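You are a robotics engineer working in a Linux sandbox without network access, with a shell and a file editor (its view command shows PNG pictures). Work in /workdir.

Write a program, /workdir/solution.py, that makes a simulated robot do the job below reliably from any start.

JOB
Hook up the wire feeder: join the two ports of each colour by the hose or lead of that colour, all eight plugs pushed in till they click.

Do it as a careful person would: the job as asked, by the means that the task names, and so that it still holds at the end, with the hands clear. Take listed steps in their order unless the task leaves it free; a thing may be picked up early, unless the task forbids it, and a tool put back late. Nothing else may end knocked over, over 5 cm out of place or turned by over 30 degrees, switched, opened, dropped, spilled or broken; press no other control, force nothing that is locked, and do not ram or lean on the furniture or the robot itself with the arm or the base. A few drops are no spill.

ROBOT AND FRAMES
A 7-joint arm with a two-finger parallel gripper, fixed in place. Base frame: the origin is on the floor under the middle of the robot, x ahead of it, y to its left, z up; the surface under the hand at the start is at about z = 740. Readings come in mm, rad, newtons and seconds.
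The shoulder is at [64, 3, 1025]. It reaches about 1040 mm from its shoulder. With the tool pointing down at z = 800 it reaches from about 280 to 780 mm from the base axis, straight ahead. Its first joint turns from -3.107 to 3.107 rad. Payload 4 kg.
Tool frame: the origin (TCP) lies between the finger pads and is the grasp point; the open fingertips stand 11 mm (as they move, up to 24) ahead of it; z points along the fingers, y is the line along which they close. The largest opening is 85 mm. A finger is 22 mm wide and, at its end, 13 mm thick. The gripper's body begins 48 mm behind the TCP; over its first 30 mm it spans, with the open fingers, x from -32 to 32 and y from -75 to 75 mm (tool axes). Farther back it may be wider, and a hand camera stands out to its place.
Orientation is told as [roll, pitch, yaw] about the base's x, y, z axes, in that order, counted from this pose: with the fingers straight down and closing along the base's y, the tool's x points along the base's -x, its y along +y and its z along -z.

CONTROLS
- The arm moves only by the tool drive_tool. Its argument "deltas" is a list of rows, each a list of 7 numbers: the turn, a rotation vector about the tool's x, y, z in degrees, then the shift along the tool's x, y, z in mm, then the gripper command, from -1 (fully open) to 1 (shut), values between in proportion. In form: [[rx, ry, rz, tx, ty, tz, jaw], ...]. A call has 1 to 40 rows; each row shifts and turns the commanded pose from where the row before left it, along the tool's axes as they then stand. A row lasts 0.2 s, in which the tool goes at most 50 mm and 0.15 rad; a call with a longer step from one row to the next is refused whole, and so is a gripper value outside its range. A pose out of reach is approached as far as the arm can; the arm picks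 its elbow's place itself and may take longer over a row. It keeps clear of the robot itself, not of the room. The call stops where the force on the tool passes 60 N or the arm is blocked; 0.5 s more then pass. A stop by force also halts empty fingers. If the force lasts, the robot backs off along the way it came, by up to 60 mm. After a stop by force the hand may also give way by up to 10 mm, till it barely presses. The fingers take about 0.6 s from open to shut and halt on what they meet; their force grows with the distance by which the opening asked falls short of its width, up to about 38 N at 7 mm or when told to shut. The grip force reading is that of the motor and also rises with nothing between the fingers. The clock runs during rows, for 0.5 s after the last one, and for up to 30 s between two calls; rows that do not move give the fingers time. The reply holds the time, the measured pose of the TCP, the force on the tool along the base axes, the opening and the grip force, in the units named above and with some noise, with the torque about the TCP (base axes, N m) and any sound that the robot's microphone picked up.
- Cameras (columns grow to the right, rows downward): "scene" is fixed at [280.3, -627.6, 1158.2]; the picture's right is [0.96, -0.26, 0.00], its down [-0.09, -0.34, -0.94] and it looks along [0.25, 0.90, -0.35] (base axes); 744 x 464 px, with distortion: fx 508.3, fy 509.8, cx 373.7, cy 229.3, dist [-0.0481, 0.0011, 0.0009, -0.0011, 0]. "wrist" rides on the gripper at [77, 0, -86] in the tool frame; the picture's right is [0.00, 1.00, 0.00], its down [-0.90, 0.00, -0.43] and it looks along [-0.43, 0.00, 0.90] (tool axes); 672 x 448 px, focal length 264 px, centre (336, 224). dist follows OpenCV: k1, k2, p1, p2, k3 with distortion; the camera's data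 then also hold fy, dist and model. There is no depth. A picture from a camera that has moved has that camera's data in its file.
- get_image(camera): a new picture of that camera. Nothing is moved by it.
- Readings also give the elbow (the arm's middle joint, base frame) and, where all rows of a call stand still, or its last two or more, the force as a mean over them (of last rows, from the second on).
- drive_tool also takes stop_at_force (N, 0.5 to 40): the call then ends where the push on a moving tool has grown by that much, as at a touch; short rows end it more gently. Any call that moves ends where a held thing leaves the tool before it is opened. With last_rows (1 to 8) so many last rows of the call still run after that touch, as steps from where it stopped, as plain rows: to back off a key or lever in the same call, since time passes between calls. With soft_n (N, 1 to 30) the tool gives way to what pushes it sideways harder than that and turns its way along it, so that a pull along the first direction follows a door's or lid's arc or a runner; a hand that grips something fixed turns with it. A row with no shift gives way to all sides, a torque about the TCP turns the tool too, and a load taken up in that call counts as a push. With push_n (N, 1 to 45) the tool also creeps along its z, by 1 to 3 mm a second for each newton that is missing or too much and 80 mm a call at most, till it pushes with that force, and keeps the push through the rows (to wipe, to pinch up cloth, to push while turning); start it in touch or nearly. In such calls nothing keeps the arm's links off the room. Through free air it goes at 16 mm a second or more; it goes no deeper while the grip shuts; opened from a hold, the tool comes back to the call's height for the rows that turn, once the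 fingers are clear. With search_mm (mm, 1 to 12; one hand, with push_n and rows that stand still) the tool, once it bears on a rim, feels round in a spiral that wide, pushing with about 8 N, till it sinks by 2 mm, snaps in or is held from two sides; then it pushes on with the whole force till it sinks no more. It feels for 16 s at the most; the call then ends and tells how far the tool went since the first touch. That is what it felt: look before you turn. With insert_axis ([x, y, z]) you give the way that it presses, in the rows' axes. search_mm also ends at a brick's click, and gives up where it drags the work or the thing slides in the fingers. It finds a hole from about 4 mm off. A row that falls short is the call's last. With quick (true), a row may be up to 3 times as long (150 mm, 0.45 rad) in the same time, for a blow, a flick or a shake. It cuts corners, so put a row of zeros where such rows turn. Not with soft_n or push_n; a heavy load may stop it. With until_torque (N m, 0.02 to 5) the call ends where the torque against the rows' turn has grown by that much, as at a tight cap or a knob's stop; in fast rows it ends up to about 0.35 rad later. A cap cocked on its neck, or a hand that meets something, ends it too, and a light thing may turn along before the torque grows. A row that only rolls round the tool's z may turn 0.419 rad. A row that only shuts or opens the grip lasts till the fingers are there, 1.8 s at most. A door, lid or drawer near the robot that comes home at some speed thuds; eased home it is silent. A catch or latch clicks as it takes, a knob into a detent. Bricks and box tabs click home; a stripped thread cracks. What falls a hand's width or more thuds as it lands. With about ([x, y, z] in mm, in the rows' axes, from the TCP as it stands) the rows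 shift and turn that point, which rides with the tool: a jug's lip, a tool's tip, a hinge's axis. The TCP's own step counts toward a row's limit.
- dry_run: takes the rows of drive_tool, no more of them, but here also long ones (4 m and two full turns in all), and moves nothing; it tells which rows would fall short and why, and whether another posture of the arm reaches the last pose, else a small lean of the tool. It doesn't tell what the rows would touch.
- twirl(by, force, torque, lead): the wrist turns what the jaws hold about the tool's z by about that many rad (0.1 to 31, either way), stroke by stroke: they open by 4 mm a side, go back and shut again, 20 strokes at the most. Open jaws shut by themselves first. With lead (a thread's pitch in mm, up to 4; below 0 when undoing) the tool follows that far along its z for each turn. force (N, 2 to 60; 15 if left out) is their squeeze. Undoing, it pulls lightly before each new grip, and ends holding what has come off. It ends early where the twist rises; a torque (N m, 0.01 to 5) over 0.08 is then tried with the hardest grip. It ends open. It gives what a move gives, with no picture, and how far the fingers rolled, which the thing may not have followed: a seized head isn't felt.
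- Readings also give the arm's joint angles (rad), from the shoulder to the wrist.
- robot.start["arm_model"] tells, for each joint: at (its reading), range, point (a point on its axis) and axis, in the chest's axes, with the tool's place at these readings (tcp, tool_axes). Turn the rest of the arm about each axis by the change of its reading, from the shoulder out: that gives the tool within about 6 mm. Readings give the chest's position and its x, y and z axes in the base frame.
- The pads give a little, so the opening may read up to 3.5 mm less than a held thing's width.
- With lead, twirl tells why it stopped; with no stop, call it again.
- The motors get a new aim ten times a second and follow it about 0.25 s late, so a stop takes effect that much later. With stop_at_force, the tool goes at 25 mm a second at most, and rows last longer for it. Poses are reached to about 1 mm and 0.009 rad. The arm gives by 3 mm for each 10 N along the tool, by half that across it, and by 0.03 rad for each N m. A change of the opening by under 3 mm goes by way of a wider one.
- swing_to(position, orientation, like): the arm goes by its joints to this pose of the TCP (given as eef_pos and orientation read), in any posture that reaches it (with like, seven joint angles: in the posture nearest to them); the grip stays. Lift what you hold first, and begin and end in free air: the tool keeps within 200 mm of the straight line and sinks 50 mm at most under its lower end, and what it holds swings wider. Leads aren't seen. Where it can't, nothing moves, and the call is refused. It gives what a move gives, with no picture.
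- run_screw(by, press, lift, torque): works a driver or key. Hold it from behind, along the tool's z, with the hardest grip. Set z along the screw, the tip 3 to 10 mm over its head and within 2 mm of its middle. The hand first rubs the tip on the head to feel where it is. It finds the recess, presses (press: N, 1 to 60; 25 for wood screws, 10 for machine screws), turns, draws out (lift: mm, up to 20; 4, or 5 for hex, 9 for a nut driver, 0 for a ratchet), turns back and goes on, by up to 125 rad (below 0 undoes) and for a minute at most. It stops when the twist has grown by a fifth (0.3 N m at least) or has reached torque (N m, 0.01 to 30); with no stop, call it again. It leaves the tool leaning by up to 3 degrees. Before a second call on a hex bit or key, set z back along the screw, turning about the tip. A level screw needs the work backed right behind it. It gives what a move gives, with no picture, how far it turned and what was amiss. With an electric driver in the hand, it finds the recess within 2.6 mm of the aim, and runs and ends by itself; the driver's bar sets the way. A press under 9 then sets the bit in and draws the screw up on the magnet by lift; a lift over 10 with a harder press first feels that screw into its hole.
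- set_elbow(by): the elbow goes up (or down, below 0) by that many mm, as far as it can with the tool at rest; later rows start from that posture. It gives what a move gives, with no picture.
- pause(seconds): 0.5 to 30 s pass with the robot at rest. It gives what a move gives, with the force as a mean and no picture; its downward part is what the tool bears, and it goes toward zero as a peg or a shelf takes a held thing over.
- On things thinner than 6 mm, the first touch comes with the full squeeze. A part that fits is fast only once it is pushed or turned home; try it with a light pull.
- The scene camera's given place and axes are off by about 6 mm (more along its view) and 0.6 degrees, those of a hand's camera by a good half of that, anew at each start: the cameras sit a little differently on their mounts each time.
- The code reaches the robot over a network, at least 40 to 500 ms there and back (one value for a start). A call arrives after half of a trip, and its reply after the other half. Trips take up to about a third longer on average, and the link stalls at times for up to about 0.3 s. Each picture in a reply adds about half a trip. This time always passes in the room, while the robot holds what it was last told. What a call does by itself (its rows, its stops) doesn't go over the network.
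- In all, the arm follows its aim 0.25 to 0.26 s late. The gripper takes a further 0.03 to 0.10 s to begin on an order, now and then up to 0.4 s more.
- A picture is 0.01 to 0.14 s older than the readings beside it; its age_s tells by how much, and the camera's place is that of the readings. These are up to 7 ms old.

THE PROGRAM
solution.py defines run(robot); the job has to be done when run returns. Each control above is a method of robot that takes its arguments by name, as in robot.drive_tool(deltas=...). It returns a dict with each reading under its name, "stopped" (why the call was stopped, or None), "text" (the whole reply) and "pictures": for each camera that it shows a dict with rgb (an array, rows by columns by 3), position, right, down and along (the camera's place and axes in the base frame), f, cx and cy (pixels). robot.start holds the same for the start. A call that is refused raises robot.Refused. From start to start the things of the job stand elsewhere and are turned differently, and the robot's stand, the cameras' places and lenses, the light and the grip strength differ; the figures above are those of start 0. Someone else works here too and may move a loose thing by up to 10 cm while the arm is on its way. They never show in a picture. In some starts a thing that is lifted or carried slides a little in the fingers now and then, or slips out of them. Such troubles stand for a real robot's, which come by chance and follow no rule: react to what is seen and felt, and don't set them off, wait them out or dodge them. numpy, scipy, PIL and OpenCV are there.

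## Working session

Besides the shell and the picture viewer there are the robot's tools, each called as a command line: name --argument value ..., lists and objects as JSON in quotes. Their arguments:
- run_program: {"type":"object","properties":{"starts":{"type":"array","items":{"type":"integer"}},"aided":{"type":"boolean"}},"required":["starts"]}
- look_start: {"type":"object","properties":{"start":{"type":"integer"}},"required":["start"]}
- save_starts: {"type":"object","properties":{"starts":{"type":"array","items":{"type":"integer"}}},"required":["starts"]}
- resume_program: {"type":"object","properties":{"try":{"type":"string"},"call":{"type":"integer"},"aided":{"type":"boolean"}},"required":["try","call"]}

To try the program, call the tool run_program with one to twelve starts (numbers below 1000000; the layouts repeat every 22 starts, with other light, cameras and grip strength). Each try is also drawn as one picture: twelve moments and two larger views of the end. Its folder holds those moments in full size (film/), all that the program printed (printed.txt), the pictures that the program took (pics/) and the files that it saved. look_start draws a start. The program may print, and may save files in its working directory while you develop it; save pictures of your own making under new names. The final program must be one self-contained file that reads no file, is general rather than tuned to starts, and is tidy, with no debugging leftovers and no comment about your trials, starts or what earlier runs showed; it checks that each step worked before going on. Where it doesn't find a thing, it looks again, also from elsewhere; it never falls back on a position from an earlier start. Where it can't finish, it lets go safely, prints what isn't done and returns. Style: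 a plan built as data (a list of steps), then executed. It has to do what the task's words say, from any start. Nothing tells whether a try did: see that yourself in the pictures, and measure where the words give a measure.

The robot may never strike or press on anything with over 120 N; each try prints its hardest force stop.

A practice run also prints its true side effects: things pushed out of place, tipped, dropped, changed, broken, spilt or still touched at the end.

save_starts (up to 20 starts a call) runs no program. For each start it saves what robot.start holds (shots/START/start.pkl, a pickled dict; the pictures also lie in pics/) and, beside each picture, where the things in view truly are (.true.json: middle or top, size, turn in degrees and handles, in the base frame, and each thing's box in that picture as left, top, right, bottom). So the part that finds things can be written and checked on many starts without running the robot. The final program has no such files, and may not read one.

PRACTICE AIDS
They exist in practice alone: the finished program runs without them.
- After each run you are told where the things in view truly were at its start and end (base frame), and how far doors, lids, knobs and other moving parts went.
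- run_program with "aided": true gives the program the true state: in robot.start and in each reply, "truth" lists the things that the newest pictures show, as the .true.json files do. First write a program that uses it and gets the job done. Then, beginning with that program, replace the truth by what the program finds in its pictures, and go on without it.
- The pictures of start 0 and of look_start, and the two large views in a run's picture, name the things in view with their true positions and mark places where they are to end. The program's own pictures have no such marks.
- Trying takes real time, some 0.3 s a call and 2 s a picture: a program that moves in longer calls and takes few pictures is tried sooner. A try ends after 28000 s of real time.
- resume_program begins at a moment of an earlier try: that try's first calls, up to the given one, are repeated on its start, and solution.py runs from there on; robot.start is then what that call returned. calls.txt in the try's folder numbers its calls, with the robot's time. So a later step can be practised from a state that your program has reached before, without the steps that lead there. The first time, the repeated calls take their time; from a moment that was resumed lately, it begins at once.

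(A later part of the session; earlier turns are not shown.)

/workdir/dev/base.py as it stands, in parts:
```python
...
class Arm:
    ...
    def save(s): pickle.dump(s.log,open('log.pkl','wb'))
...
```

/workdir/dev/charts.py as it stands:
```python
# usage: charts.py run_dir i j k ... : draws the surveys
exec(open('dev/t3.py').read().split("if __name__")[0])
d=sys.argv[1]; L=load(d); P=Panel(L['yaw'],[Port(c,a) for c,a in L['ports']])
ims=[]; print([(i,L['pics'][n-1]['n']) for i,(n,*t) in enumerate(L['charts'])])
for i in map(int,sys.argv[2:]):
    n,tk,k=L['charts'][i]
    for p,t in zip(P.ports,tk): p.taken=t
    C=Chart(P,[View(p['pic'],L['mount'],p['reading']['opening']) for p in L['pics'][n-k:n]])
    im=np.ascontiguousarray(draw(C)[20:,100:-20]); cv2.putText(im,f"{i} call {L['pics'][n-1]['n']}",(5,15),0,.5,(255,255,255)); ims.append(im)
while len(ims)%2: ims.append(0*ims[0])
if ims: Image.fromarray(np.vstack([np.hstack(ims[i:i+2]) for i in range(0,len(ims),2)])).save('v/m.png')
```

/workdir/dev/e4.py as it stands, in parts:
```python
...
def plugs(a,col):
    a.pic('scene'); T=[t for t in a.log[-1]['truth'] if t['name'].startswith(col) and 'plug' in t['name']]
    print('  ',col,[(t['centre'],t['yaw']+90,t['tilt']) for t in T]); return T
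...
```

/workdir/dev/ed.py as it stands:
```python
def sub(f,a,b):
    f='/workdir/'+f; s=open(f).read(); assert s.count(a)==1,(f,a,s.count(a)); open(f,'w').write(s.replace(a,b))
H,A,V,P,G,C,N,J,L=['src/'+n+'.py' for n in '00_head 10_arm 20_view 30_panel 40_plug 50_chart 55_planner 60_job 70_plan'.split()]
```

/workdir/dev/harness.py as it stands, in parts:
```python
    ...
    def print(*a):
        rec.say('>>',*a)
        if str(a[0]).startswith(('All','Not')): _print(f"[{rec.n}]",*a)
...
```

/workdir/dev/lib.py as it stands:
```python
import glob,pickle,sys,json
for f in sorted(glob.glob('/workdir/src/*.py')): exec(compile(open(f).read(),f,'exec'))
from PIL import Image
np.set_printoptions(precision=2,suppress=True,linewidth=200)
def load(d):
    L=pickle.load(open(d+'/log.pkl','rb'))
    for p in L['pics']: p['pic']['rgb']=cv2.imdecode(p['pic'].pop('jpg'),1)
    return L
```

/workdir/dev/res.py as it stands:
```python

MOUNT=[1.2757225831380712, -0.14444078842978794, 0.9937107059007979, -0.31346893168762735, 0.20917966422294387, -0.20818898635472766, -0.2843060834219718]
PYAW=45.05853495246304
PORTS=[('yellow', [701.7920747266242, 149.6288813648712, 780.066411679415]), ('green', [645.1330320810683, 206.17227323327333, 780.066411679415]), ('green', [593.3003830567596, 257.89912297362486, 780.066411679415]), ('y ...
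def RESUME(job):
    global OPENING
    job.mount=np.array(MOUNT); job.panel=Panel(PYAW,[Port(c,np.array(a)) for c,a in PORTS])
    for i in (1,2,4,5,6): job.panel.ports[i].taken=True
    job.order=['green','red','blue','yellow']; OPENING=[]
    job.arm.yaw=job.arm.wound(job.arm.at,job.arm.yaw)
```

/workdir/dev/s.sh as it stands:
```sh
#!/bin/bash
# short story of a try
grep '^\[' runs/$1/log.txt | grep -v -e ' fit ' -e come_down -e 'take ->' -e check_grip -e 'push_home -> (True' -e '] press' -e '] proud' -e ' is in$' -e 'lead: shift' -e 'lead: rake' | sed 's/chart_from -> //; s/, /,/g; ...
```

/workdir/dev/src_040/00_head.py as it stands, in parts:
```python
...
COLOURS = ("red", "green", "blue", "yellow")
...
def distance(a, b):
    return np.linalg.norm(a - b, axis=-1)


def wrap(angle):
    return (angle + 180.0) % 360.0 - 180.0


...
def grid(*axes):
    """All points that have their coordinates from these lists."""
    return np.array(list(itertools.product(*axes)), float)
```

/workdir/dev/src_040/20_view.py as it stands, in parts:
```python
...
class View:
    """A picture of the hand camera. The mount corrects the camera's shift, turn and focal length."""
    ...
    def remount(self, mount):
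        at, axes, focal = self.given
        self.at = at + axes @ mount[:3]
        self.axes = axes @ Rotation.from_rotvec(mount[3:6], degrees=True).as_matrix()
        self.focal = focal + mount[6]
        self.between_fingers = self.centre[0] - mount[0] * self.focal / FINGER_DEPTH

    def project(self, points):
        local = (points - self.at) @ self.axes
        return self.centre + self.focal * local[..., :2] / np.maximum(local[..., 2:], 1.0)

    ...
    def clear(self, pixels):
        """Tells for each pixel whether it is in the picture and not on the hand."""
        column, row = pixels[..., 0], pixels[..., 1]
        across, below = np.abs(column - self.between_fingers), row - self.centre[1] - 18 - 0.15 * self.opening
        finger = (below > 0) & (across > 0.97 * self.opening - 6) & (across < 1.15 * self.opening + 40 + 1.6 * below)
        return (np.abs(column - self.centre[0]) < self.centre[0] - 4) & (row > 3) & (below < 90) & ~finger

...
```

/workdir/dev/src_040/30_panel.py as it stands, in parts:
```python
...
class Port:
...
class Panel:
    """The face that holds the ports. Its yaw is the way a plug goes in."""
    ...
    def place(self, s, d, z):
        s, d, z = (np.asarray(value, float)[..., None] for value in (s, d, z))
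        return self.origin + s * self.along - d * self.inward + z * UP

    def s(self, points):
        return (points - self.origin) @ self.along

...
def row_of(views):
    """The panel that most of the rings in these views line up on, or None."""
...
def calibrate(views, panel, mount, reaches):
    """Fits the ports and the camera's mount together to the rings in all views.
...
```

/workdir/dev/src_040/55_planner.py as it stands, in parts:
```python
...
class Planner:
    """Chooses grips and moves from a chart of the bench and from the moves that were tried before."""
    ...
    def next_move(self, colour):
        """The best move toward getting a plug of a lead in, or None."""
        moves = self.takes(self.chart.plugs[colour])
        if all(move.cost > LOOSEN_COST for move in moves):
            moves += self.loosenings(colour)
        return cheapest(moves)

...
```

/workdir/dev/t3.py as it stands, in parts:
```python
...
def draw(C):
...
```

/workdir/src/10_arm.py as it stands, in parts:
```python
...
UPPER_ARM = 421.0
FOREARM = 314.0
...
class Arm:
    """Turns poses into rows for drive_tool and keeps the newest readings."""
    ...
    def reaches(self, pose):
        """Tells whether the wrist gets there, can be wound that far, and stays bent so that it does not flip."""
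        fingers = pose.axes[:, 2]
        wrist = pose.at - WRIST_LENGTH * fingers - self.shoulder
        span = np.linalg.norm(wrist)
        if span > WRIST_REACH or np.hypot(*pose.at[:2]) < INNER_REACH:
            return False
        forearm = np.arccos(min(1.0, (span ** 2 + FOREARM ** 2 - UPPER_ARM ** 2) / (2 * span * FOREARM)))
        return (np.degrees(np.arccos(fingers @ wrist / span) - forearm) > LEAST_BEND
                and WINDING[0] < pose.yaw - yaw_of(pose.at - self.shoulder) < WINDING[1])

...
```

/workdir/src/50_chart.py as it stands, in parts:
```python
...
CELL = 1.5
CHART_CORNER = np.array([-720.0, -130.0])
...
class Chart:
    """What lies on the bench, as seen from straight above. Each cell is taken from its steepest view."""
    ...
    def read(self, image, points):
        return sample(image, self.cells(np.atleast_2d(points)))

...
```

```bash
cd /workdir; dev/s.sh 045_start288964 40; grep -n -B12 -A2 'snagged' runs/045_start288964/log.txt | cut -c1-200 | head -50; python3 dev/charts.py runs/045_start288964 0 1 2 3
```

```text
[8 348s] >> A blue plug is out of its port.
[8 348s] >> A red plug is out of its port.
[8 348s] >> A red plug is out of its port.
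[8 348s] r[(234,90,72),(-65,177,-108)] b[(353,254,102),(-15,184,-84)] y[(48,226,90),(-324,258,-96)]
[8 348s] plug_in ('red',(234,90,749),'->',(166,0,780))
[12 356s] measure -> ((234,90,749),0,'tilt',12.0,'w',28.0,'roll',0.0,'perch',False)
[17 364s] hold -> (array([ 0.7, 0. ,17.1]),np.float64(-12))
[36 402s] r[(-62,168,-96)] b[(354,254,102),(-13,182,-78)] y[(-325,257,-96),(50,226,90)]
[36 402s] plug_in ('red',(-62,168,749),'->',(88,0,780))
[40 409s] measure -> ((-63,168,749),0,'tilt',12.0,'w',28.0,'roll',0.0,'perch',False)
[44 416s] hold -> (array([ 0.7, 0. ,17.2]),np.float64(-11))
[61 457s] b[(-12,182,-78),(354,254,102)] y[(48,226,90),(-324,257,-96)]
[61 457s] plug_in ('blue',(-12,182,749),'->',(30,0,780))
[65 464s] measure -> ((-13,182,749),0,'tilt',12.0,'w',28.0,'roll',0.0,'perch',False)
[69 471s] hold -> (array([ 0.3, 0. ,17.1]),np.float64(-12))
[86 510s] b[] y[(-324,258,-96),(48,226,90)]
[86 510s] shift ('blue',(78,290,766),151,22.0,'->',(212,165,766),90)
[88 517s] >> connect: the blue hose does not lie as it was charted
[98 533s] b[] y[(-324,258,-96),(48,226,90)]
[98 533s] shift ('blue',(66,256,766),161,22.0,'->',(177,165,766),90)
[121 586s] b[(304,164,96)] y[(-324,258,-96),(48,226,90)]
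[121 586s] plug_in ('blue',(304,164,749),'->',(226,0,780))
[125 593s] measure -> ((304,164,749),0,'tilt',12.0,'w',28.0,'roll',0.0,'perch',False)
[129 600s] hold -> (array([-0.1, 0. ,17.6]),np.float64(-12))
[146 639s] y[(-324,258,-96),(50,227,90)]
[146 639s] plug_in ('yellow',(50,227,749),'->',(-28,0,780))
[150 646s] measure -> ((49,227,749),0,'tilt',12.0,'w',28.0,'roll',0.0,'perch',False)
[157 657s] hold -> (array([ 0.2, 0. ,17.1]),np.float64(-12))
[176 702s] y[]
[176 702s] shift ('yellow',(-79,299,766),32,22.0,'->',(-220,165,766),90)
[197 751s] y[(-294,177,-102)]
[197 751s] plug_in ('yellow',(-294,177,749),'->',(-239,0,780))
[201 759s] measure -> ((-296,178,749),0,'tilt',12.0,'w',28.0,'roll',0.0,'perch',False)
[206 767s] hold -> (array([ 0.5, 0. ,17.2]),np.float64(-12))
[225 810s] >> All eight plugs are in.
[(0, 8), (1, 36), (2, 61), (3, 86), (4, 98), (5, 121), (6, 146), (7, 176), (8, 197)]
```

View /workdir/v/m.png

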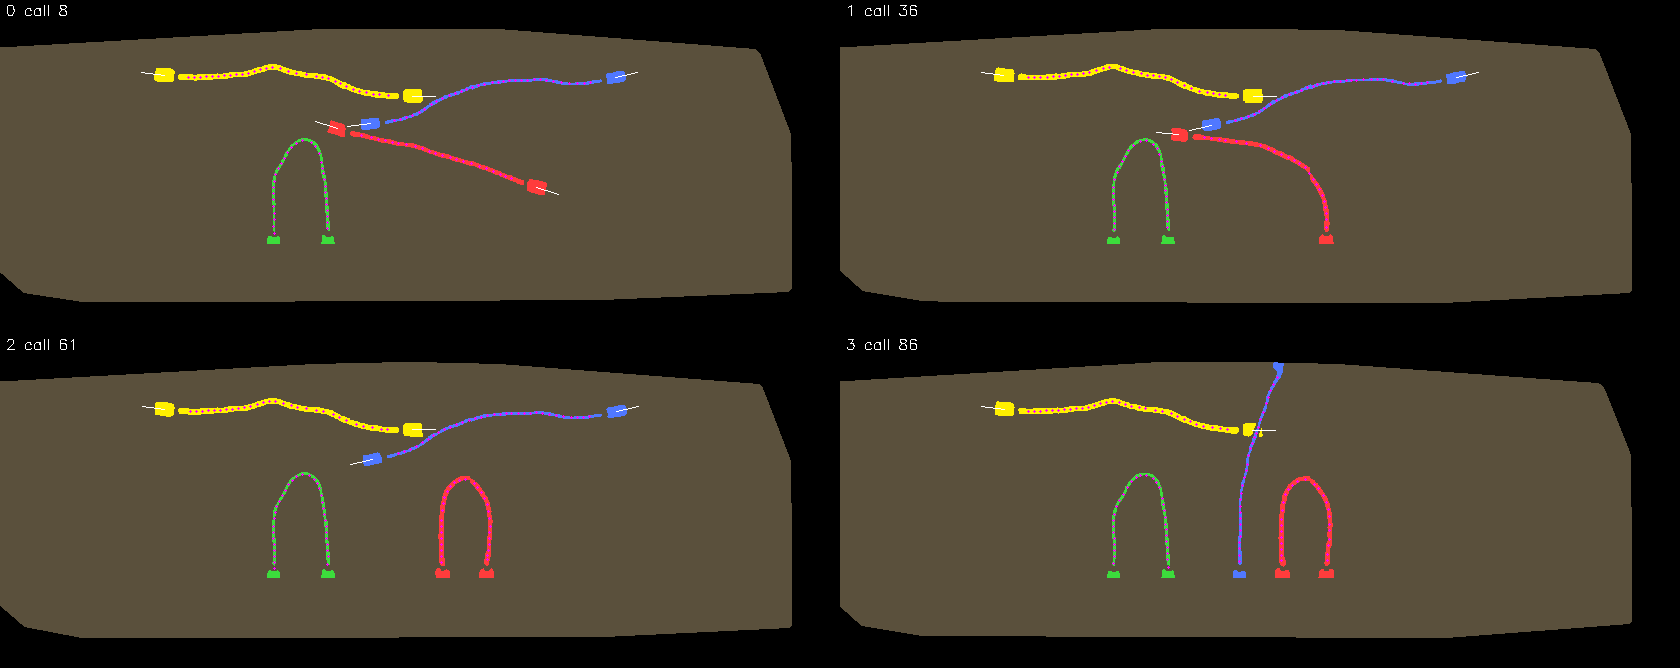

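```bash
cd /workdir && cat runs/043_start288964/pics/203_wrist.json; sed -n 270,320p dev/final_041.py; cat dev/t3.py | head -30; sed -n 586,596p dev/final_041.py
```

```text
{"position": [229.3, 339.6, 1060.5], "right": [-0.7066, 0.7077, 0.0023], "down": [0.6761, 0.6741, 0.2975], "along": [0.2089, 0.2117, -0.9547], "f": 263.9, "cx": 336.0, "cy": 224.0, "age_s": 0.089}class View:
    """A picture of the hand camera. The mount corrects the camera's shift, turn and focal length."""

    def __init__(self, picture, mount, opening):
        self.rgb, self.opening = picture["rgb"], opening
        self.centre = np.array([picture["cx"], picture["cy"]], float)
        axes = np.column_stack([picture[name] for name in ("right", "down", "along")])
        self.given = (np.array(picture["position"], float), Rotation.from_matrix(axes).as_matrix(), picture["f"])
        self.remount(mount)
        hsv = cv2.cvtColor(cv2.GaussianBlur(self.rgb.astype(np.float32), (0, 0), 0.6), cv2.COLOR_RGB2HSV)
        hue, saturation, self.value = hsv[..., 0], hsv[..., 1], hsv[..., 2]
        self.masks = {colour: (np.abs(wrap(hue - middle)) < half) & (saturation > least) & (self.value > 35)
                      for colour, (middle, half, least) in HUES.items()}
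        self.black = self.value < 0.45 * np.percentile(self.value, 65)
        self.wood = (hue > 20) & (hue < 85) & (saturation > 0.08) & (saturation < 0.5) & (self.value > 45)

    def remount(self, mount):
        at, axes, focal = self.given
        self.at = at + axes @ mount[:3]
        self.axes = axes @ Rotation.from_rotvec(mount[3:6], degrees=True).as_matrix()
        self.focal = focal + mount[6]
        self.between_fingers = self.centre[0] - mount[0] * self.focal / FINGER_DEPTH

    def project(self, points):
        local = (points - self.at) @ self.axes
        return self.centre + self.focal * local[..., :2] / np.maximum(local[..., 2:], 1.0)

    def cast(self, pixels, origin, normal):
        """Where the pixels' rays meet a plane."""
        flat = (np.asarray(pixels, float) - self.centre) / self.focal
        rays = np.concatenate([flat, np.ones_like(flat[..., :1])], -1) @ self.axes.T
        return self.at + rays * (((origin - self.at) @ normal) / (rays @ normal))[..., None]

    def clear(self, pixels):
        """Tells for each pixel whether it is in the picture and not on the hand."""
        column, row = pixels[..., 0], pixels[..., 1]
        across, below = np.abs(column - self.between_fingers), row - self.centre[1] - 18 - 0.15 * self.opening
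        finger = (below > 0) & (across > 0.97 * self.opening - 6) & (across < 1.15 * self.opening + 40 + 1.6 * below)
        return (np.abs(column - self.centre[0]) < self.centre[0] - 4) & (row > 3) & (below < 90) & ~finger

    def chroma(self, colour):
        """The contrast of a colour with light and shade taken out."""
        return 250 * self.contrast(colour) / (cv2.GaussianBlur(self.rgb.sum(2, np.float32), (0, 0), 0.7) + 40)

    def contrast(self, colour):
        return cv2.GaussianBlur(self.rgb.astype(np.float32) @ np.float32(CONTRAST[colour]), (0, 0), 0.7)


def sample(image, pixels):
    return ndimage.map_coordinates(image, [pixels[..., 1], pixels[..., 0]], output=float, order=1, cval=0.0)

exec(open('dev/lib.py').read())
import time
def draw(C):
    im=np.zeros(C.inland.shape+(3,),np.uint8); im[C.inland>0]=(90,80,60)
    for c,rgb in zip(COLOURS,[(255,60,60),(60,220,60),(80,120,255),(255,240,0)]):
        im[C.layers[c]]=rgb
        for p in C.plugs[c]:
            a,b=C.cells(np.array([p.at,p.at+34*heading(p.yaw)])).round().astype(int); cv2.line(im,tuple(a.tolist()),tuple(b.tolist()),(255,255,255),1)
        for p in C.spots(c):
            a=C.cells(p.at).round().astype(int); cv2.circle(im,tuple(a.tolist()),1,(255,0,255),-1)
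    return im[::-1]
def truth_plugs(T):
    r=[]
    for t in T or []:
        if 'plug' in t['name']:
            p=Plug(t['name'].split()[0],np.array(t['centre'],float),t['yaw']+90,t['tilt']-90); r.append(p.changed(np.array([-4.5,0,0,0,0])))
    return r
def err(p,T):
    T=[t for t in T if t.colour==p.colour]
    if not T: return None
    t=min(T,key=lambda t:distance(t.at,p.at)); return np.r_[(p.at-t.at)@t.axes,wrap(p.yaw-t.yaw),p.pitch-t.pitch]
if __name__=='__main__':
  ims=[]
  for d in ['runs/010_start6','runs/010_start21']:
    L=load(d); V=[View(p['pic'],np.zeros(7),p['reading']['opening']) for p in L['pics']]
    P,m,e=calibrate(V[:8],row_of([r for v in V[:8] for r in find_rings(v)]))
    for v in V: v.remount(m)
    t=time.time(); C=Chart(P,V[8:]); print(time.time()-t); ims.append(draw(C))
    T=[q for p in L['pics'] for q in truth_plugs(p['truth'])]
    for c in COLOURS:


# --------------------------------------------------------------------------------- the bench

CELL = 1.5
CHART_CORNER = np.array([-720.0, -130.0])
CHART_SIZE = np.array([1440.0, 530.0])
BRINK = 3.0

# What a plug looks like from above: groups of points in its own axes, and what its colour and black on them count.
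PLUG_PATTERN = ((grid(np.linspace(-11, 11, 7), (-6.5, -3, 0, 3, 6.5)), 1.0, 0.0),
```

```bash
cd /workdir && cat > dev/q9.py <<'E'
exec(open('dev/t3.py').read().split("if __name__")[0])
exec(open('dev/res.py').read().split('def RESUME')[0])
d='runs/043_start288964/pics/'
def pic(n):
    p=json.load(open(d+'%03d_wrist.json'%n)); p['rgb']=np.array(Image.open(d+'%03d_wrist.png'%n).convert('RGB')); return p
P=Panel(PYAW,[Port(c,np.array(a)) for c,a in PORTS])
class R: pass
r=R(); r.start=pickle.load(open(sorted(glob.glob('shots/*/start.pkl'))[0],'rb'))
sets=[(192,194,196,198),(203,205,207,209),(230,232,234,237),(254,256,258,261),(266,268,270,272),(288,290,292,294),(428,430,432,434),(552,554,556,550),(576,578,580,582)]
if __name__=='__main__':
  ims=[]
  for S in sets:
    for i,p in enumerate(P.ports): p.taken=i in (1,2,4,5,6) or S[0]>400 and i in (0,3)
    C=Chart(P,[View(pic(n),np.array(MOUNT),85) for n in S])
    pl=Planner(Arm(r),C,[]); m=pl.next_move('blue')
    sd=lambda a:(round(float(P.s(a))),round(float(P.d(a))))
    print(S[0],[(sd(p.at),round(C.read(C.inland,p.at)[0])) for p in C.plugs['blue']],m and (m.action,round(m.cost),sd(m.at),m.goal is not None and sd(m.arguments[3].at)))
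    im=np.ascontiguousarray(draw(C)[0:290,250:-200]); cv2.putText(im,str(S[0]),(5,15),0,.5,(255,255,255)); ims.append(im)
  Image.fromarray(np.vstack([np.hstack(ims[i:i+3]) for i in range(0,len(ims),3)])).save('v/m.png')
  Image.fromarray(np.vstack([np.hstack([pic(n)['rgb'] for n in row]) for row in ((205,207),(258,256))])).save('v/n.png')
E
python3 dev/q9.py
```

```text
192 [] ('shift', 452, (88, 306), (225, 165))
203 [((90, 328), 1)] ('shift', 498, (77, 284), (267, 165))
230 [((77, 323), 5)] ('shift', 499, (74, 277), (266, 165))
254 [((79, 311), 16)] ('plug_in', 200, (79, 311), False)
266 [((79, 311), 16)] ('plug_in', 200, (79, 311), False)
288 [((72, 313), 14)] ('shift', 497, (67, 269), (262, 165))
428 [((73, 314), 15)] ('shift', 495, (69, 272), (266, 165))
552 [((67, 310), 18)] ('plug_in', 200, (67, 310), False)
576 [((67, 309), 18)] ('plug_in', 200, (67, 309), False)
```

View /workdir/v/m.png

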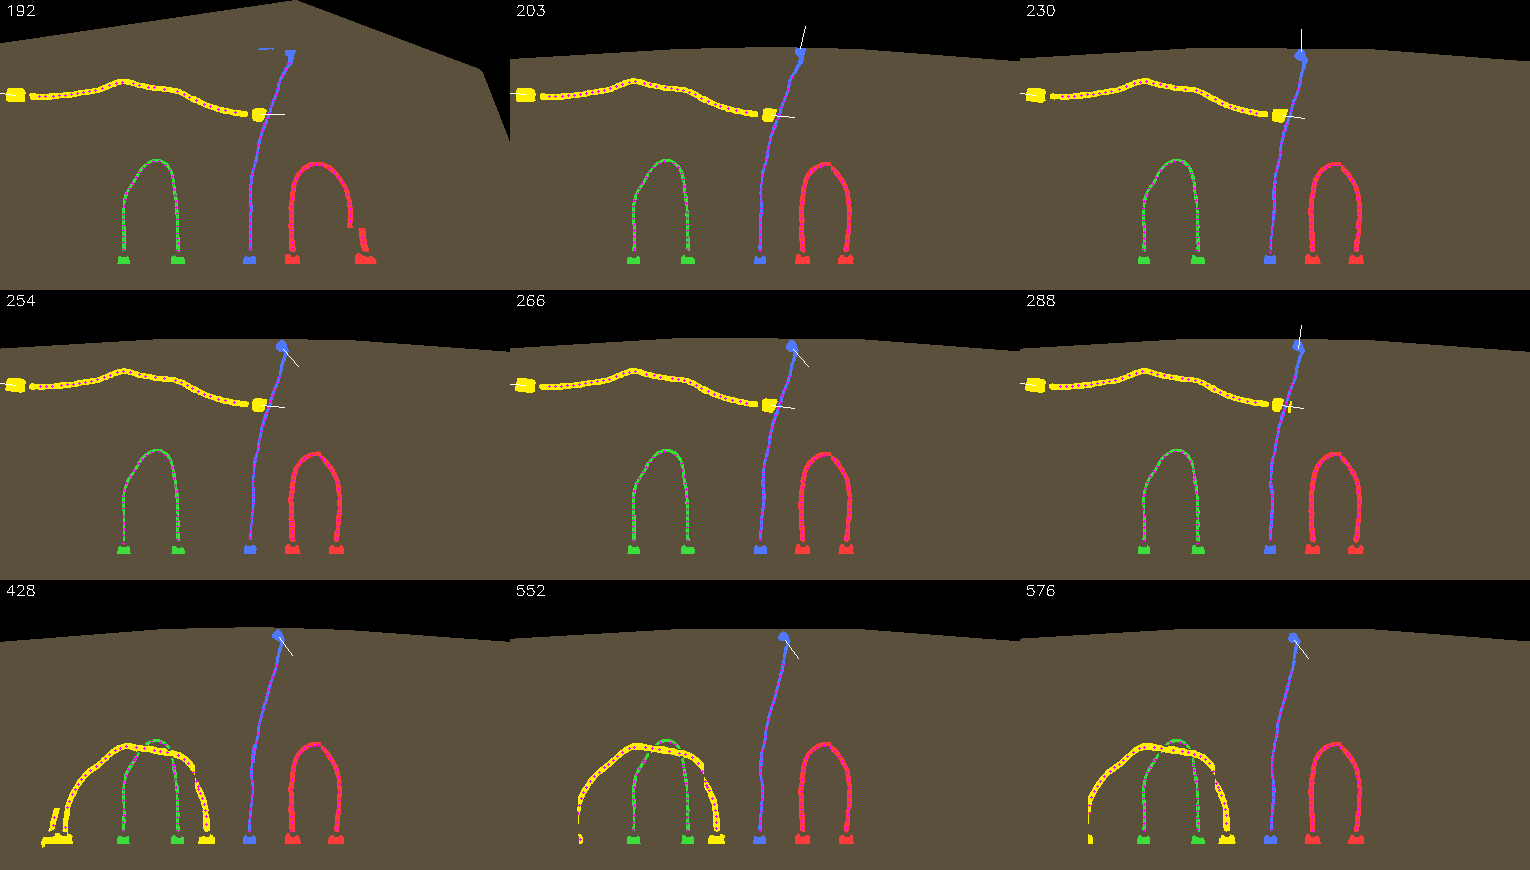

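View /workdir/v/n.png

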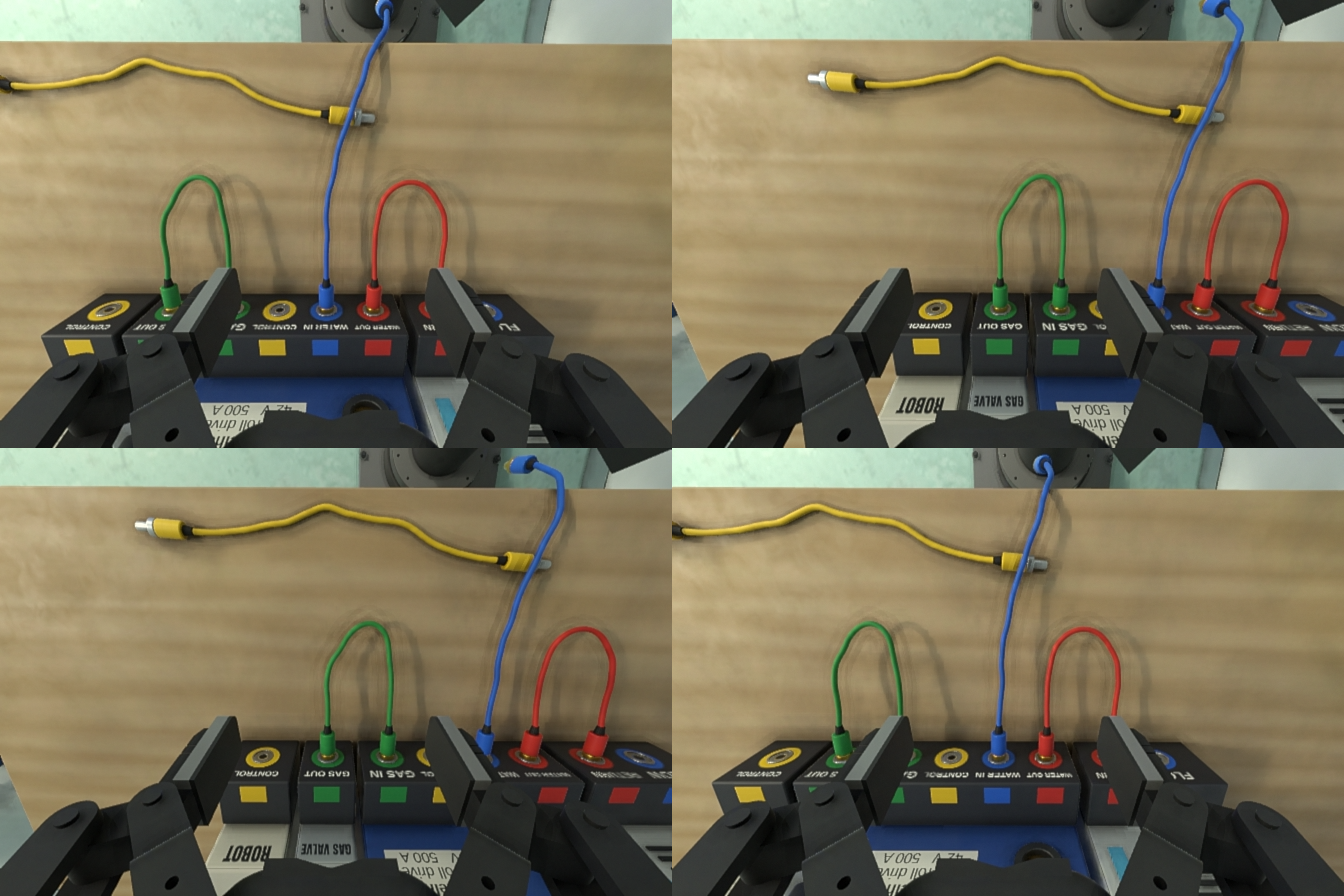

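```bash
cd /workdir && cat > dev/q10.py <<'E'
exec(open('dev/q9.py').read().split("if __name__")[0].replace('split("if __name__")','split("if __"+"name__")')) if 0 else None
__name__='x'; exec(open('dev/q9.py').read())
ims=[]
for n in (203,205,207,209):
    v=View(pic(n),np.array(MOUNT),85); im=v.rgb.copy(); im[v.wood]=(im[v.wood]*0.4+np.array([255,0,255])*0.6).astype(np.uint8); ims.append(im[:240])
    hsv=cv2.cvtColor(cv2.GaussianBlur(v.rgb.astype(np.float32),(0,0),0.6),cv2.COLOR_RGB2HSV)
    print(n,np.percentile(hsv[v.wood],[1,5,50,95,99],axis=0).T, hsv[20,100],hsv[20,340],hsv[20,600])
Image.fromarray(np.vstack([np.hstack(ims[:2]),np.hstack(ims[2:])])).save('v/m.png')
E
python3 dev/q10.py; ls -d runs/*/log.pkl | wc -l; du -sh runs; nproc
```

```text
203 [[ 36.67  38.15  40.54  45.9   70.54]
 [  0.1    0.3    0.36   0.4    0.41]
 [ 55.48  89.43 148.35 177.59 186.89]] [130.28   0.14 245.79] [95.89  0.09 57.2 ] [131.46   0.05 201.78]
205 [[ 36.17  37.92  40.15  44.76  72.69]
 [  0.09   0.27   0.36   0.4    0.41]
 [ 52.25 102.43 152.36 186.66 196.08]] [125.75   0.14 251.21] [ 67.82   0.1  108.34] [129.32   0.07 184.85]
207 [[ 35.76  37.83  40.22  62.42  76.31]
 [  0.09   0.13   0.36   0.4    0.42]
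 [ 51.08  89.41 153.1  190.44 201.19]] [123.2    0.13 239.36] [142.01   0.17 191.5 ] [157.65   0.16 126.36]
209 [[ 37.21  38.24  40.32  60.    74.06]
 [  0.1    0.15   0.36   0.41   0.42]
 [ 50.5   84.55 149.88 182.92 193.23]] [125.47   0.14 230.89] [140.3    0.16 195.76] [148.02   0.18 132.38]
194
14G	runs
2
```

View /workdir/v/m.png

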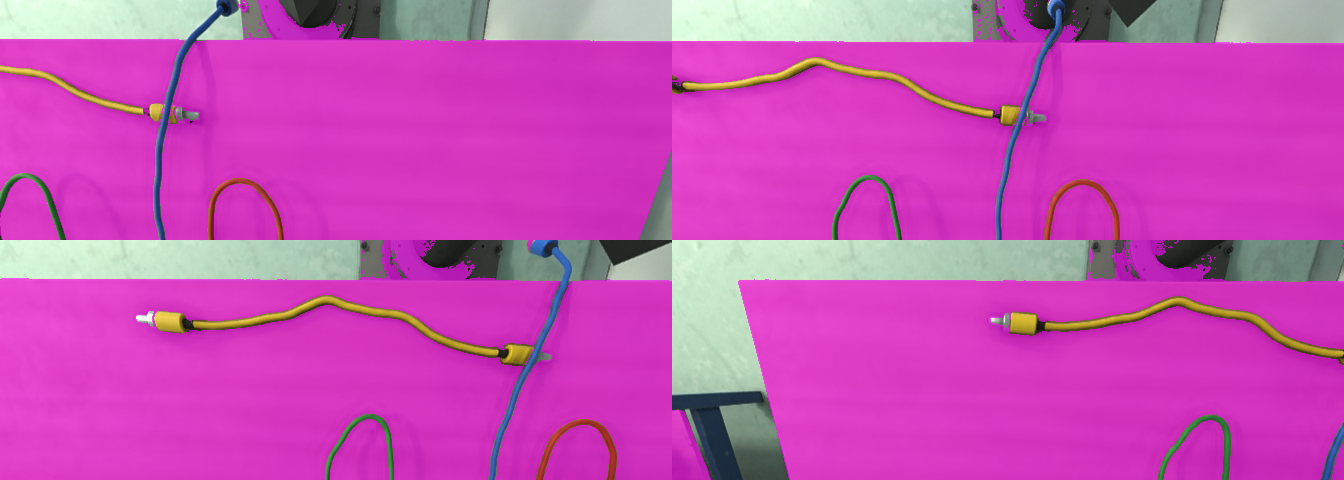

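```bash
cd /workdir && ls -la dev/first.pkl && cat dev/mkpkl.py && grep -n "wood" src/*.py && df -h . | tail -1 && free -g | head -2
```

```text
-rw-r--r-- 1 agent agent 79538204 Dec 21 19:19 dev/first.pkl
# rebuilds log.pkl of a try that was cut off
exec(open('dev/lib.py').read())
import re
d=sys.argv[1]; fs=sorted(glob.glob(d+'/pics/*_wrist.png'))[1:]; pics=[]; w=85; charts=[]; taken=set(); pend=None; k=0; ev=[]
for l in open(d+'/log.txt'):
    m=re.search(r' w([\d.]+) q6',l)
    if m: w=float(m[1])
    m=re.match(r' +(\d+) picture (\d+)',l)
    if m:
        f=fs[int(m[2])]; p=json.load(open(f[:-3]+'json')); p['rgb']=np.array(Image.open(f).convert('RGB'))
        pics.append(dict(n=int(m[1]),pic=p,reading=dict(opening=w)))
    m=re.search(r"plug_in .*'->', \((-?\d+)",l)
    if m: pend=int(m[1])
    if 'push_home -> (True' in l: taken.add(pend)
    if 'chart_from' in l: ev.append((len(pics),set(taken)))
V=[View(p['pic'],np.zeros(7),85) for p in pics[:ev[0][0]-4]]; P=row_of(V); mount=np.zeros(7)
for r in ((9.,5.),(7.,4.,2.5)): P,mount,mis=calibrate(V,row_of(V),mount,r)
charts=[(n,[any(abs(P.s(p.at)-s)<10 for s in t) for p in P.ports],4) for n,t in ev]
for p in pics: p['pic']['jpg']=cv2.imencode('.png',p['pic'].pop('rgb'))[1]
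pickle.dump(dict(pics=pics,mount=mount,yaw=P.yaw,ports=[(p.colour,p.at) for p in P.ports],fits=[],charts=charts),open(d+'/log.pkl','wb')); print(mis,[(i,pics[c[0]-1]['n']) for i,c in enumerate(charts)])
src/20_view.py:24:        self.wood = (hue > 20) & (hue < 85) & (saturation > 0.08) & (saturation < 0.5) & (self.value > 45)
src/50_chart.py:27:        layers = {name: np.zeros(s.shape, bool) for name in (*COLOURS, "wood", "black")}
src/50_chart.py:36:            for name, mask in {**view.masks, "wood": view.wood, "black": view.black}.items():
src/50_chart.py:38:        self.inland, self.black = self.find_bench(layers["wood"]), layers["black"]
src/50_chart.py:70:    def find_bench(self, wood):
src/50_chart.py:72:        labels, count = ndimage.label(self.without_specks(ndimage.binary_opening(wood, iterations=2)))
src/50_chart.py:73:        bench = np.zeros(wood.shape, np.uint8)
/dev/vda        252G   15G   67G  19% /
               total        used        free      shared  buff/cache   available
Mem:               3           0           3           0           0           3
```

```bash
cd /workdir && cat > dev/q11.py <<'E'
# first survey of every recorded try -> dev/surv/*.pkl
import pickle,glob,os,json,cv2,numpy as np
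os.makedirs('dev/surv',exist_ok=True); seen=set()
for f in sorted(glob.glob('runs/*/log.pkl'),reverse=True):
    d=f.split('/')[1]; st=d.split('start')[1]
    if st in seen or d.startswith('045'): continue
    try: L=pickle.load(open(f,'rb'))
    except Exception as e: continue
    if not L.get('charts') or len(L['charts'][0])!=3 or L.get('ports') is None: continue
    n,tk,k=L['charts'][0]
    if k!=4: continue
    seen.add(st)
    pickle.dump(dict(pics=L['pics'][n-k:n],mount=L['mount'],yaw=L['yaw'],ports=L['ports']),open('dev/surv/%s.pkl'%d,'wb'))
print(len(seen))
E
python3 dev/q11.py; cat > dev/q12.py <<'E'
exec(open('dev/lib.py').read())
def views(f):
    L=pickle.load(open(f,'rb'))
    for p in L['pics']: p['pic']['rgb']=cv2.imdecode(p['pic'].pop('jpg'),1)
    return Panel(L['yaw'],[Port(c,a) for c,a in L['ports']]),[View(p['pic'],L['mount'],p['reading']['opening']) for p in L['pics']]
def edge(C):
    r=[]
    for s in (-300,0,300):
        col=C.inland[:,int((s-CHART_CORNER[0])/CELL)]; r.append(round(CHART_CORNER[1]+CELL*np.nonzero(col)[0].max()) if col.any() else -1)
    row=C.inland[int((150-CHART_CORNER[1])/CELL)]; i=np.nonzero(row)[0]
    return r+[round(CHART_CORNER[0]+CELL*i.min()),round(CHART_CORNER[0]+CELL*i.max())]
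if __name__=='__main__':
  R={}
  for f in sorted(glob.glob('dev/surv/*.pkl')):
    P,V=views(f); C=Chart(P,V); st=int(f.split('start')[1][:-4])
    H=np.vstack([cv2.cvtColor(cv2.GaussianBlur(v.rgb.astype(np.float32),(0,0),0.6),cv2.COLOR_RGB2HSV)[v.wood] for v in V])
    R[f]=(st%22,edge(C),np.percentile(H,[5,50,95],axis=0).T)
  pickle.dump(R,open(sys.argv[1],'wb'))
E
time python3 dev/q12.py /tmp/old.pkl; python3 - <<'E'
import pickle,numpy as np
np.set_printoptions(precision=2,suppress=True,linewidth=200)
R=pickle.load(open('/tmp/old.pkl','rb'))
for lay in range(22):
    E=[(f,r) for f,r in R.items() if r[0]==lay]; m=np.median([r[1] for f,r in E],0)
    print(lay,len(E),m,[(f[9:-4],r[1]) for f,r in E if np.abs(np.array(r[1])-m)[:3].max()>8])
print(np.percentile([r[2][:,1] for r in R.values()],[0,5,50,95,100],axis=0))
E
```

```text
0 8 [ 296.  298.  296. -615.  612.] []
1 7 [ 296.  296.  296. -615.  612.] []
2 8 [ 297.  297.  296. -615.  613.] []
3 7 [ 298.  298.  296. -615.  612.] []
4 6 [ 296.  296.  296. -615.  612.] []
5 6 [ 297.   297.   296.  -614.5  612. ] []
6 8 [ 296.   297.   296.  -614.5  612. ] []
7 7 [ 298.  298.  296. -615.  612.] []
8 6 [ 296.  298.  296. -615.  614.] []
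9 6 [ 296.  297.  296. -615.  613.] []
10 7 [ 296.  296.  296. -615.  612.] []
11 7 [ 296.  298.  296. -615.  614.] []
12 8 [ 296.  296.  296. -615.  612.] []
13 7 [ 296.  298.  296. -615.  612.] []
14 6 [ 296.   296.   296.  -614.5  612. ] []
15 8 [ 296.  296.  296. -615.  612.] []
16 8 [ 296.  298.  298. -615.  614.] [('044_start288964', [314, 326, 317, -615, 615])]
17 7 [ 296.  296.  296. -615.  612.] []
18 9 [ 296.  296.  296. -615.  614.] []
19 12 [ 296.  298.  296. -615.  614.] []
20 5 [ 298.  298.  296. -615.  614.] []
21 6 [ 296.   297.   296.  -614.5  613. ] []
[[ 35.45   0.12 108.58]
 [ 38.13   0.16 113.32]
 [ 43.63   0.24 135.01]
 [ 54.58   0.31 161.82]
 [ 72.97   0.36 177.08]]Traceback (most recent call last):
  File "/workdir/dev/q11.py", line 9, in <module>
    if not L.get('charts') or len(L['charts'][0])!=3 or L.get('ports') is None: continue
           ^^^^^
AttributeError: 'list' object has no attribute 'get'

real	3m24.570s
user	3m16.507s
sys	0m8.093s
```

```bash
cd /workdir && cp -r src dev/src_043 && python3 - <<'E'
exec(open('dev/ed.py').read())
sub(V,"""        self.wood = (hue > 20) & (hue < 85) & (saturation > 0.08) & (saturation < 0.5) & (self.value > 45)
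""","""        # A warm light tints grey things too, but they stay much paler than the bench.
        warm = (hue > 20) & (hue < 85) & (saturation < 0.5) & (self.value > 45)
        self.wood = warm & (saturation > max(0.08, 0.55 * np.median(np.append(saturation[warm], 0.0))))
""")
sub(A,"np.arccos(min(1.0, (span ** 2 + FOREARM ** 2 - UPPER_ARM ** 2) / (2 * span * FOREARM)))","np.arccos(np.clip((span ** 2 + FOREARM ** 2 - UPPER_ARM ** 2) / (2 * span * FOREARM), -1.0, 1.0))")
E
cat > dev/q13.py <<'E'
__name__='x'; exec(open('dev/q12.py').read())
R={}
for f in sorted(glob.glob('dev/surv/*.pkl')):
    P,V=views(f); C=Chart(P,V)
    rgb=np.median(np.vstack([v.rgb[v.wood] for v in V]),0)
    R[f]=(edge(C),rgb,{c:[tuple(p) for p in C.plugs[c]] for c in COLOURS})
pickle.dump(R,open('/tmp/new.pkl','wb'))
E=np.array([r[0] for r in R.values()]); print(E.min(0),E.max(0))
X=np.array([[r[1][0]/r[1][1],r[1][2]/r[1][1],r[1][1]] for r in R.values()])
print(np.percentile(X,[0,2,10,50,90,98,100],axis=0)); print(X.std(0),np.corrcoef(X.T))
print([(f[9:-4],[len(v) for v in r[2].values()]) for f,r in R.items() if sum(map(len,r[2].values()))!=8])
E
time python3 dev/q13.py
```

```text
[ 294  294  294 -615  604] [ 298  298  298 -612  615]
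[[  0.97   0.72  99.  ]
 [  1.01   0.75 101.64]
 [  1.03   0.77 109.8 ]
 [  1.07   0.81 126.  ]
 [  1.11   0.85 148.  ]
 [  1.13   0.87 156.84]
 [  1.14   0.88 166.  ]]
[ 0.03  0.03 14.52] [[ 1.   -0.6  -0.09]
 [-0.6   1.   -0.06]
 [-0.09 -0.06  1.  ]]
[('022_start12', [2, 2, 1, 2]), ('023_start56', [2, 2, 1, 2]), ('028_start166', [2, 2, 1, 2]), ('030_start210', [2, 2, 1, 2]), ('036_start276', [2, 2, 1, 2]), ('037_start342', [2, 2, 1, 2]), ('038_start364', [2, 2, 1, 2]), ('039_start386', [2, 2, 1, 2])]
real	3m58.096s
user	3m38.277s
sys	0m12.167s
```

```bash
cd /workdir && cat > dev/q14.py <<'E'
__name__='x'; exec(open('dev/q12.py').read())
R=pickle.load(open('/tmp/new.pkl','rb'))
fs=[f for f in R if f[9:12] in('040','044')][int(sys.argv[1])::2][:5]
for f in fs:
    L=load('runs/'+f[9:-4]); n=L['charts'][0][0]; rgb=R[f][1]; out=[]
    for rg,bg in ((0.95,0.91),(0.95,0.81),(0.98,0.72),(1.07,0.69),(1.17,0.69),(1.17,0.81),(1.13,0.9),(1.07,0.92)):
        g=np.array([rg/(rgb[0]/rgb[1]),1,bg/(rgb[2]/rgb[1])])
        V=[View({**p['pic'],'rgb':np.clip(p['pic']['rgb']*g,0,255).astype(np.uint8)},np.zeros(7),p['reading']['opening']) for p in L['pics'][:n]]
        try:
            P=row_of(V[:-4]); m=np.zeros(7)
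            for re in ((9.,5.),(7.,4.,2.5)): P,m,mis=calibrate(V[:-4],row_of(V[:-4]) or P,m,re)
            pe=max(distance(p.at,a) for p,(c,a) in zip(P.ports,L['ports'])) if len(P.ports)==8 else -len(P.ports)
        except Exception as e: pe=mis=-9
        P=Panel(L['yaw'],[Port(c,a) for c,a in L['ports']])
        for v in V: v.remount(L['mount'])
        C=Chart(P,V[-4:]); e=edge(C)
        bad=[c for c in COLOURS if len(C.plugs[c])!=len(R[f][2][c]) or any(min(distance(p.at,q[1])+abs(wrap(p.yaw-q[2]))/3 for q in R[f][2][c])>7 for p in C.plugs[c])]
        ok=0<=pe<1 and mis<0.6 and not bad and max(abs(x-297) for x in e[:3])<6
        out.append('ok' if ok else ((rg,bg),round(pe,1),round(mis,2),bad,e))
    print(f[9:-4],rgb,out,flush=True)
E
(python3 dev/q14.py 0 > /tmp/a.txt 2>&1 & python3 dev/q14.py 1 > /tmp/b.txt 2>&1; wait); cat /tmp/a.txt /tmp/b.txt | sed 's/np.float64//g'
```

```text
040_start398 [115. 105.  83.] [((0.95, 0.91), (0.1), 0.12, ['blue', 'yellow'], [185, 258, 130, -342, 256]), 'ok', 'ok', 'ok', 'ok', 'ok', 'ok', 'ok']
040_start401 [166. 149. 114.] [((0.95, 0.91), (0.1), 0.13, ['blue', 'yellow'], [166, 239, 282, -372, 610]), 'ok', 'ok', 'ok', 'ok', 'ok', 'ok', 'ok']
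040_start405 [121. 110.  85.] [((0.95, 0.91), (0.1), 0.16, [], [234, 294, 294, -484, 537]), 'ok', 'ok', 'ok', 'ok', 'ok', 'ok', 'ok']
040_start410 [159. 143. 110.] [((0.95, 0.91), (0.2), 0.17, ['blue', 'yellow'], [160, 226, 130, -351, 266]), 'ok', 'ok', 'ok', 'ok', 'ok', 'ok', 'ok']
Traceback (most recent call last):
  File "/workdir/dev/q14.py", line 16, in <module>
    C=Chart(P,V[-4:]); e=edge(C)
                         ~~~~^^^
  File "<string>", line 11, in edge
ValueError: zero-size array to reduction operation minimum which has no identity
040_start400 [116. 105.  84.] [((0.95, 0.91), (0.0), 0.16, ['blue'], [234, 258, 149, -478, 303]), 'ok', 'ok', 'ok', 'ok', 'ok', 'ok', 'ok']
040_start403 [126. 113.  88.] [((0.95, 0.91), (0.0), 0.19, ['blue', 'yellow'], [234, 292, 95, -417, 225]), 'ok', 'ok', 'ok', 'ok', 'ok', 'ok', 'ok']
040_start407 [138. 131. 108.] [((0.95, 0.91), (0.0), 0.15, ['red', 'blue', 'yellow'], [101, 215, 112, -174, 232]), 'ok', 'ok', 'ok', 'ok', 'ok', 'ok', 'ok']
040_start411 [122. 116.  95.] [((0.95, 0.91), (0.0), 0.19, ['green', 'blue', 'yellow'], [-1, 244, 101, -192, 201]), 'ok', 'ok', 'ok', 'ok', 'ok', 'ok', 'ok']
040_start415 [128. 116.  92.] [((0.95, 0.91), (0.1), 0.15, ['green', 'blue'], [122, 179, 116, -165, 220]), 'ok', 'ok', 'ok', 'ok', 'ok', 'ok', 'ok']
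```

```bash
cd /workdir && cat > dev/q15.py <<'E'
__name__='x'; exec(open('dev/q12.py').read())
R=pickle.load(open('/tmp/new.pkl','rb'))
fs=sorted(R,key=lambda f:R[f][1][0]/R[f][1][2]); fs=fs[:3]+fs[10:-10:14]+fs[-3:]
def tint(v):
    l=np.log(cv2.GaussianBlur(v.rgb.astype(np.float32),(0,0),1.0)+1); return l[...,::2]-l[...,1:2]
ims=[]
for f in fs:
    P,V=views(f); A=[];B=[]
    g=grid(np.arange(-250,251,20),np.arange(40,200,20)); pts=P.place(g[:,0],g[:,1],P.bench_z)
    ref=np.median(np.vstack([tint(v)[tuple(v.project(pts)[v.clear(v.project(pts))].astype(int)[:,::-1].T)] for v in V]),0)
    for v in V:
        t=tint(v); g=grid(np.arange(-720,720,3),np.arange(10,400,3)); pts=P.place(g[:,0],g[:,1],P.bench_z); px=v.project(pts); ok=v.clear(px)&((v.at[2]-P.bench_z)/distance(pts,v.at)>0.55)
        g=g[ok]; idx=tuple(px[ok].astype(int)[:,::-1].T); e=distance(t[idx],ref); val=v.value[idx]
        lead=ndimage.binary_dilation(np.any(list(v.masks.values()),0)|v.black,iterations=4)[idx]
        A.append(e[(np.abs(g[:,0])<600)&(g[:,1]<290)&(g[:,1]>60)&~lead]); B.append(e[((np.abs(g[:,0])>630)|(g[:,1]>310))&(val>45)&~lead])
    print(f[9:-4],ref,np.percentile(np.hstack(A),[50,90,99,99.9]),np.percentile(np.hstack(B),[0.1,1,5,50]))
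    if f in (fs[0],fs[6],fs[-1]):
        for v in (V[0],V[2]):
            e=distance(tint(v),ref); ims.append(cv2.applyColorMap(np.clip(e*850,0,255).astype(np.uint8),cv2.COLORMAP_JET)[:330,:,::-1])
Image.fromarray(np.vstack([np.hstack(ims[i:i+2]) for i in (0,2,4)])).save('v/m.png')
E
python3 dev/q15.py
```

```text
024_start72 [-0.01 -0.12] [0.02 0.04 0.06 0.31] [0.31 0.31 0.34 0.41]
037_start340 [-0.04 -0.18] [0.02 0.05 0.06 0.25] [0.3  0.31 0.32 0.39]
021_start14 [ 0.02 -0.15] [0.02 0.04 0.06 0.08] [0.28 0.28 0.31 0.35]
036_start279 [ 0.07 -0.13] [0.02 0.04 0.07 0.3 ] [0.29 0.3  0.31 0.37]
037_start330 [ 0.05 -0.16] [0.02 0.04 0.06 0.23] [0.29 0.3  0.31 0.39]
039_start375 [ 0.04 -0.19] [0.02 0.04 0.07 0.08] [0.3  0.31 0.32 0.39]
023_start56 [ 0.06 -0.19] [0.02 0.05 0.08 0.25] [0.29 0.29 0.31 0.37]
038_start365 [ 0.05 -0.22] [0.02 0.05 0.07 0.22] [0.3  0.31 0.31 0.39]
027_start148 [ 0.06 -0.22] [0.02 0.05 0.07 0.17] [0.29 0.3  0.33 0.38]
022_start15 [ 0.1 -0.2] [0.02 0.04 0.07 0.19] [0.3  0.3  0.32 0.38]
023_start62 [ 0.06 -0.24] [0.02 0.05 0.07 0.23] [0.31 0.31 0.32 0.41]
040_start415 [ 0.1  -0.22] [0.02 0.04 0.06 0.24] [0.3  0.31 0.35 0.4 ]
040_start405 [ 0.1  -0.26] [0.02 0.04 0.06 0.23] [0.3  0.31 0.32 0.41]
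024_start86 [ 0.13 -0.28] [0.02 0.05 0.07 0.1 ] [0.3  0.31 0.33 0.39]
038_start369 [ 0.12 -0.28] [0.02 0.04 0.06 0.11] [0.3  0.31 0.33 0.39]
044_start288964 [ 0.13 -0.32] [0.02 0.05 0.07 0.3 ] [0.25 0.26 0.3  0.34]
```

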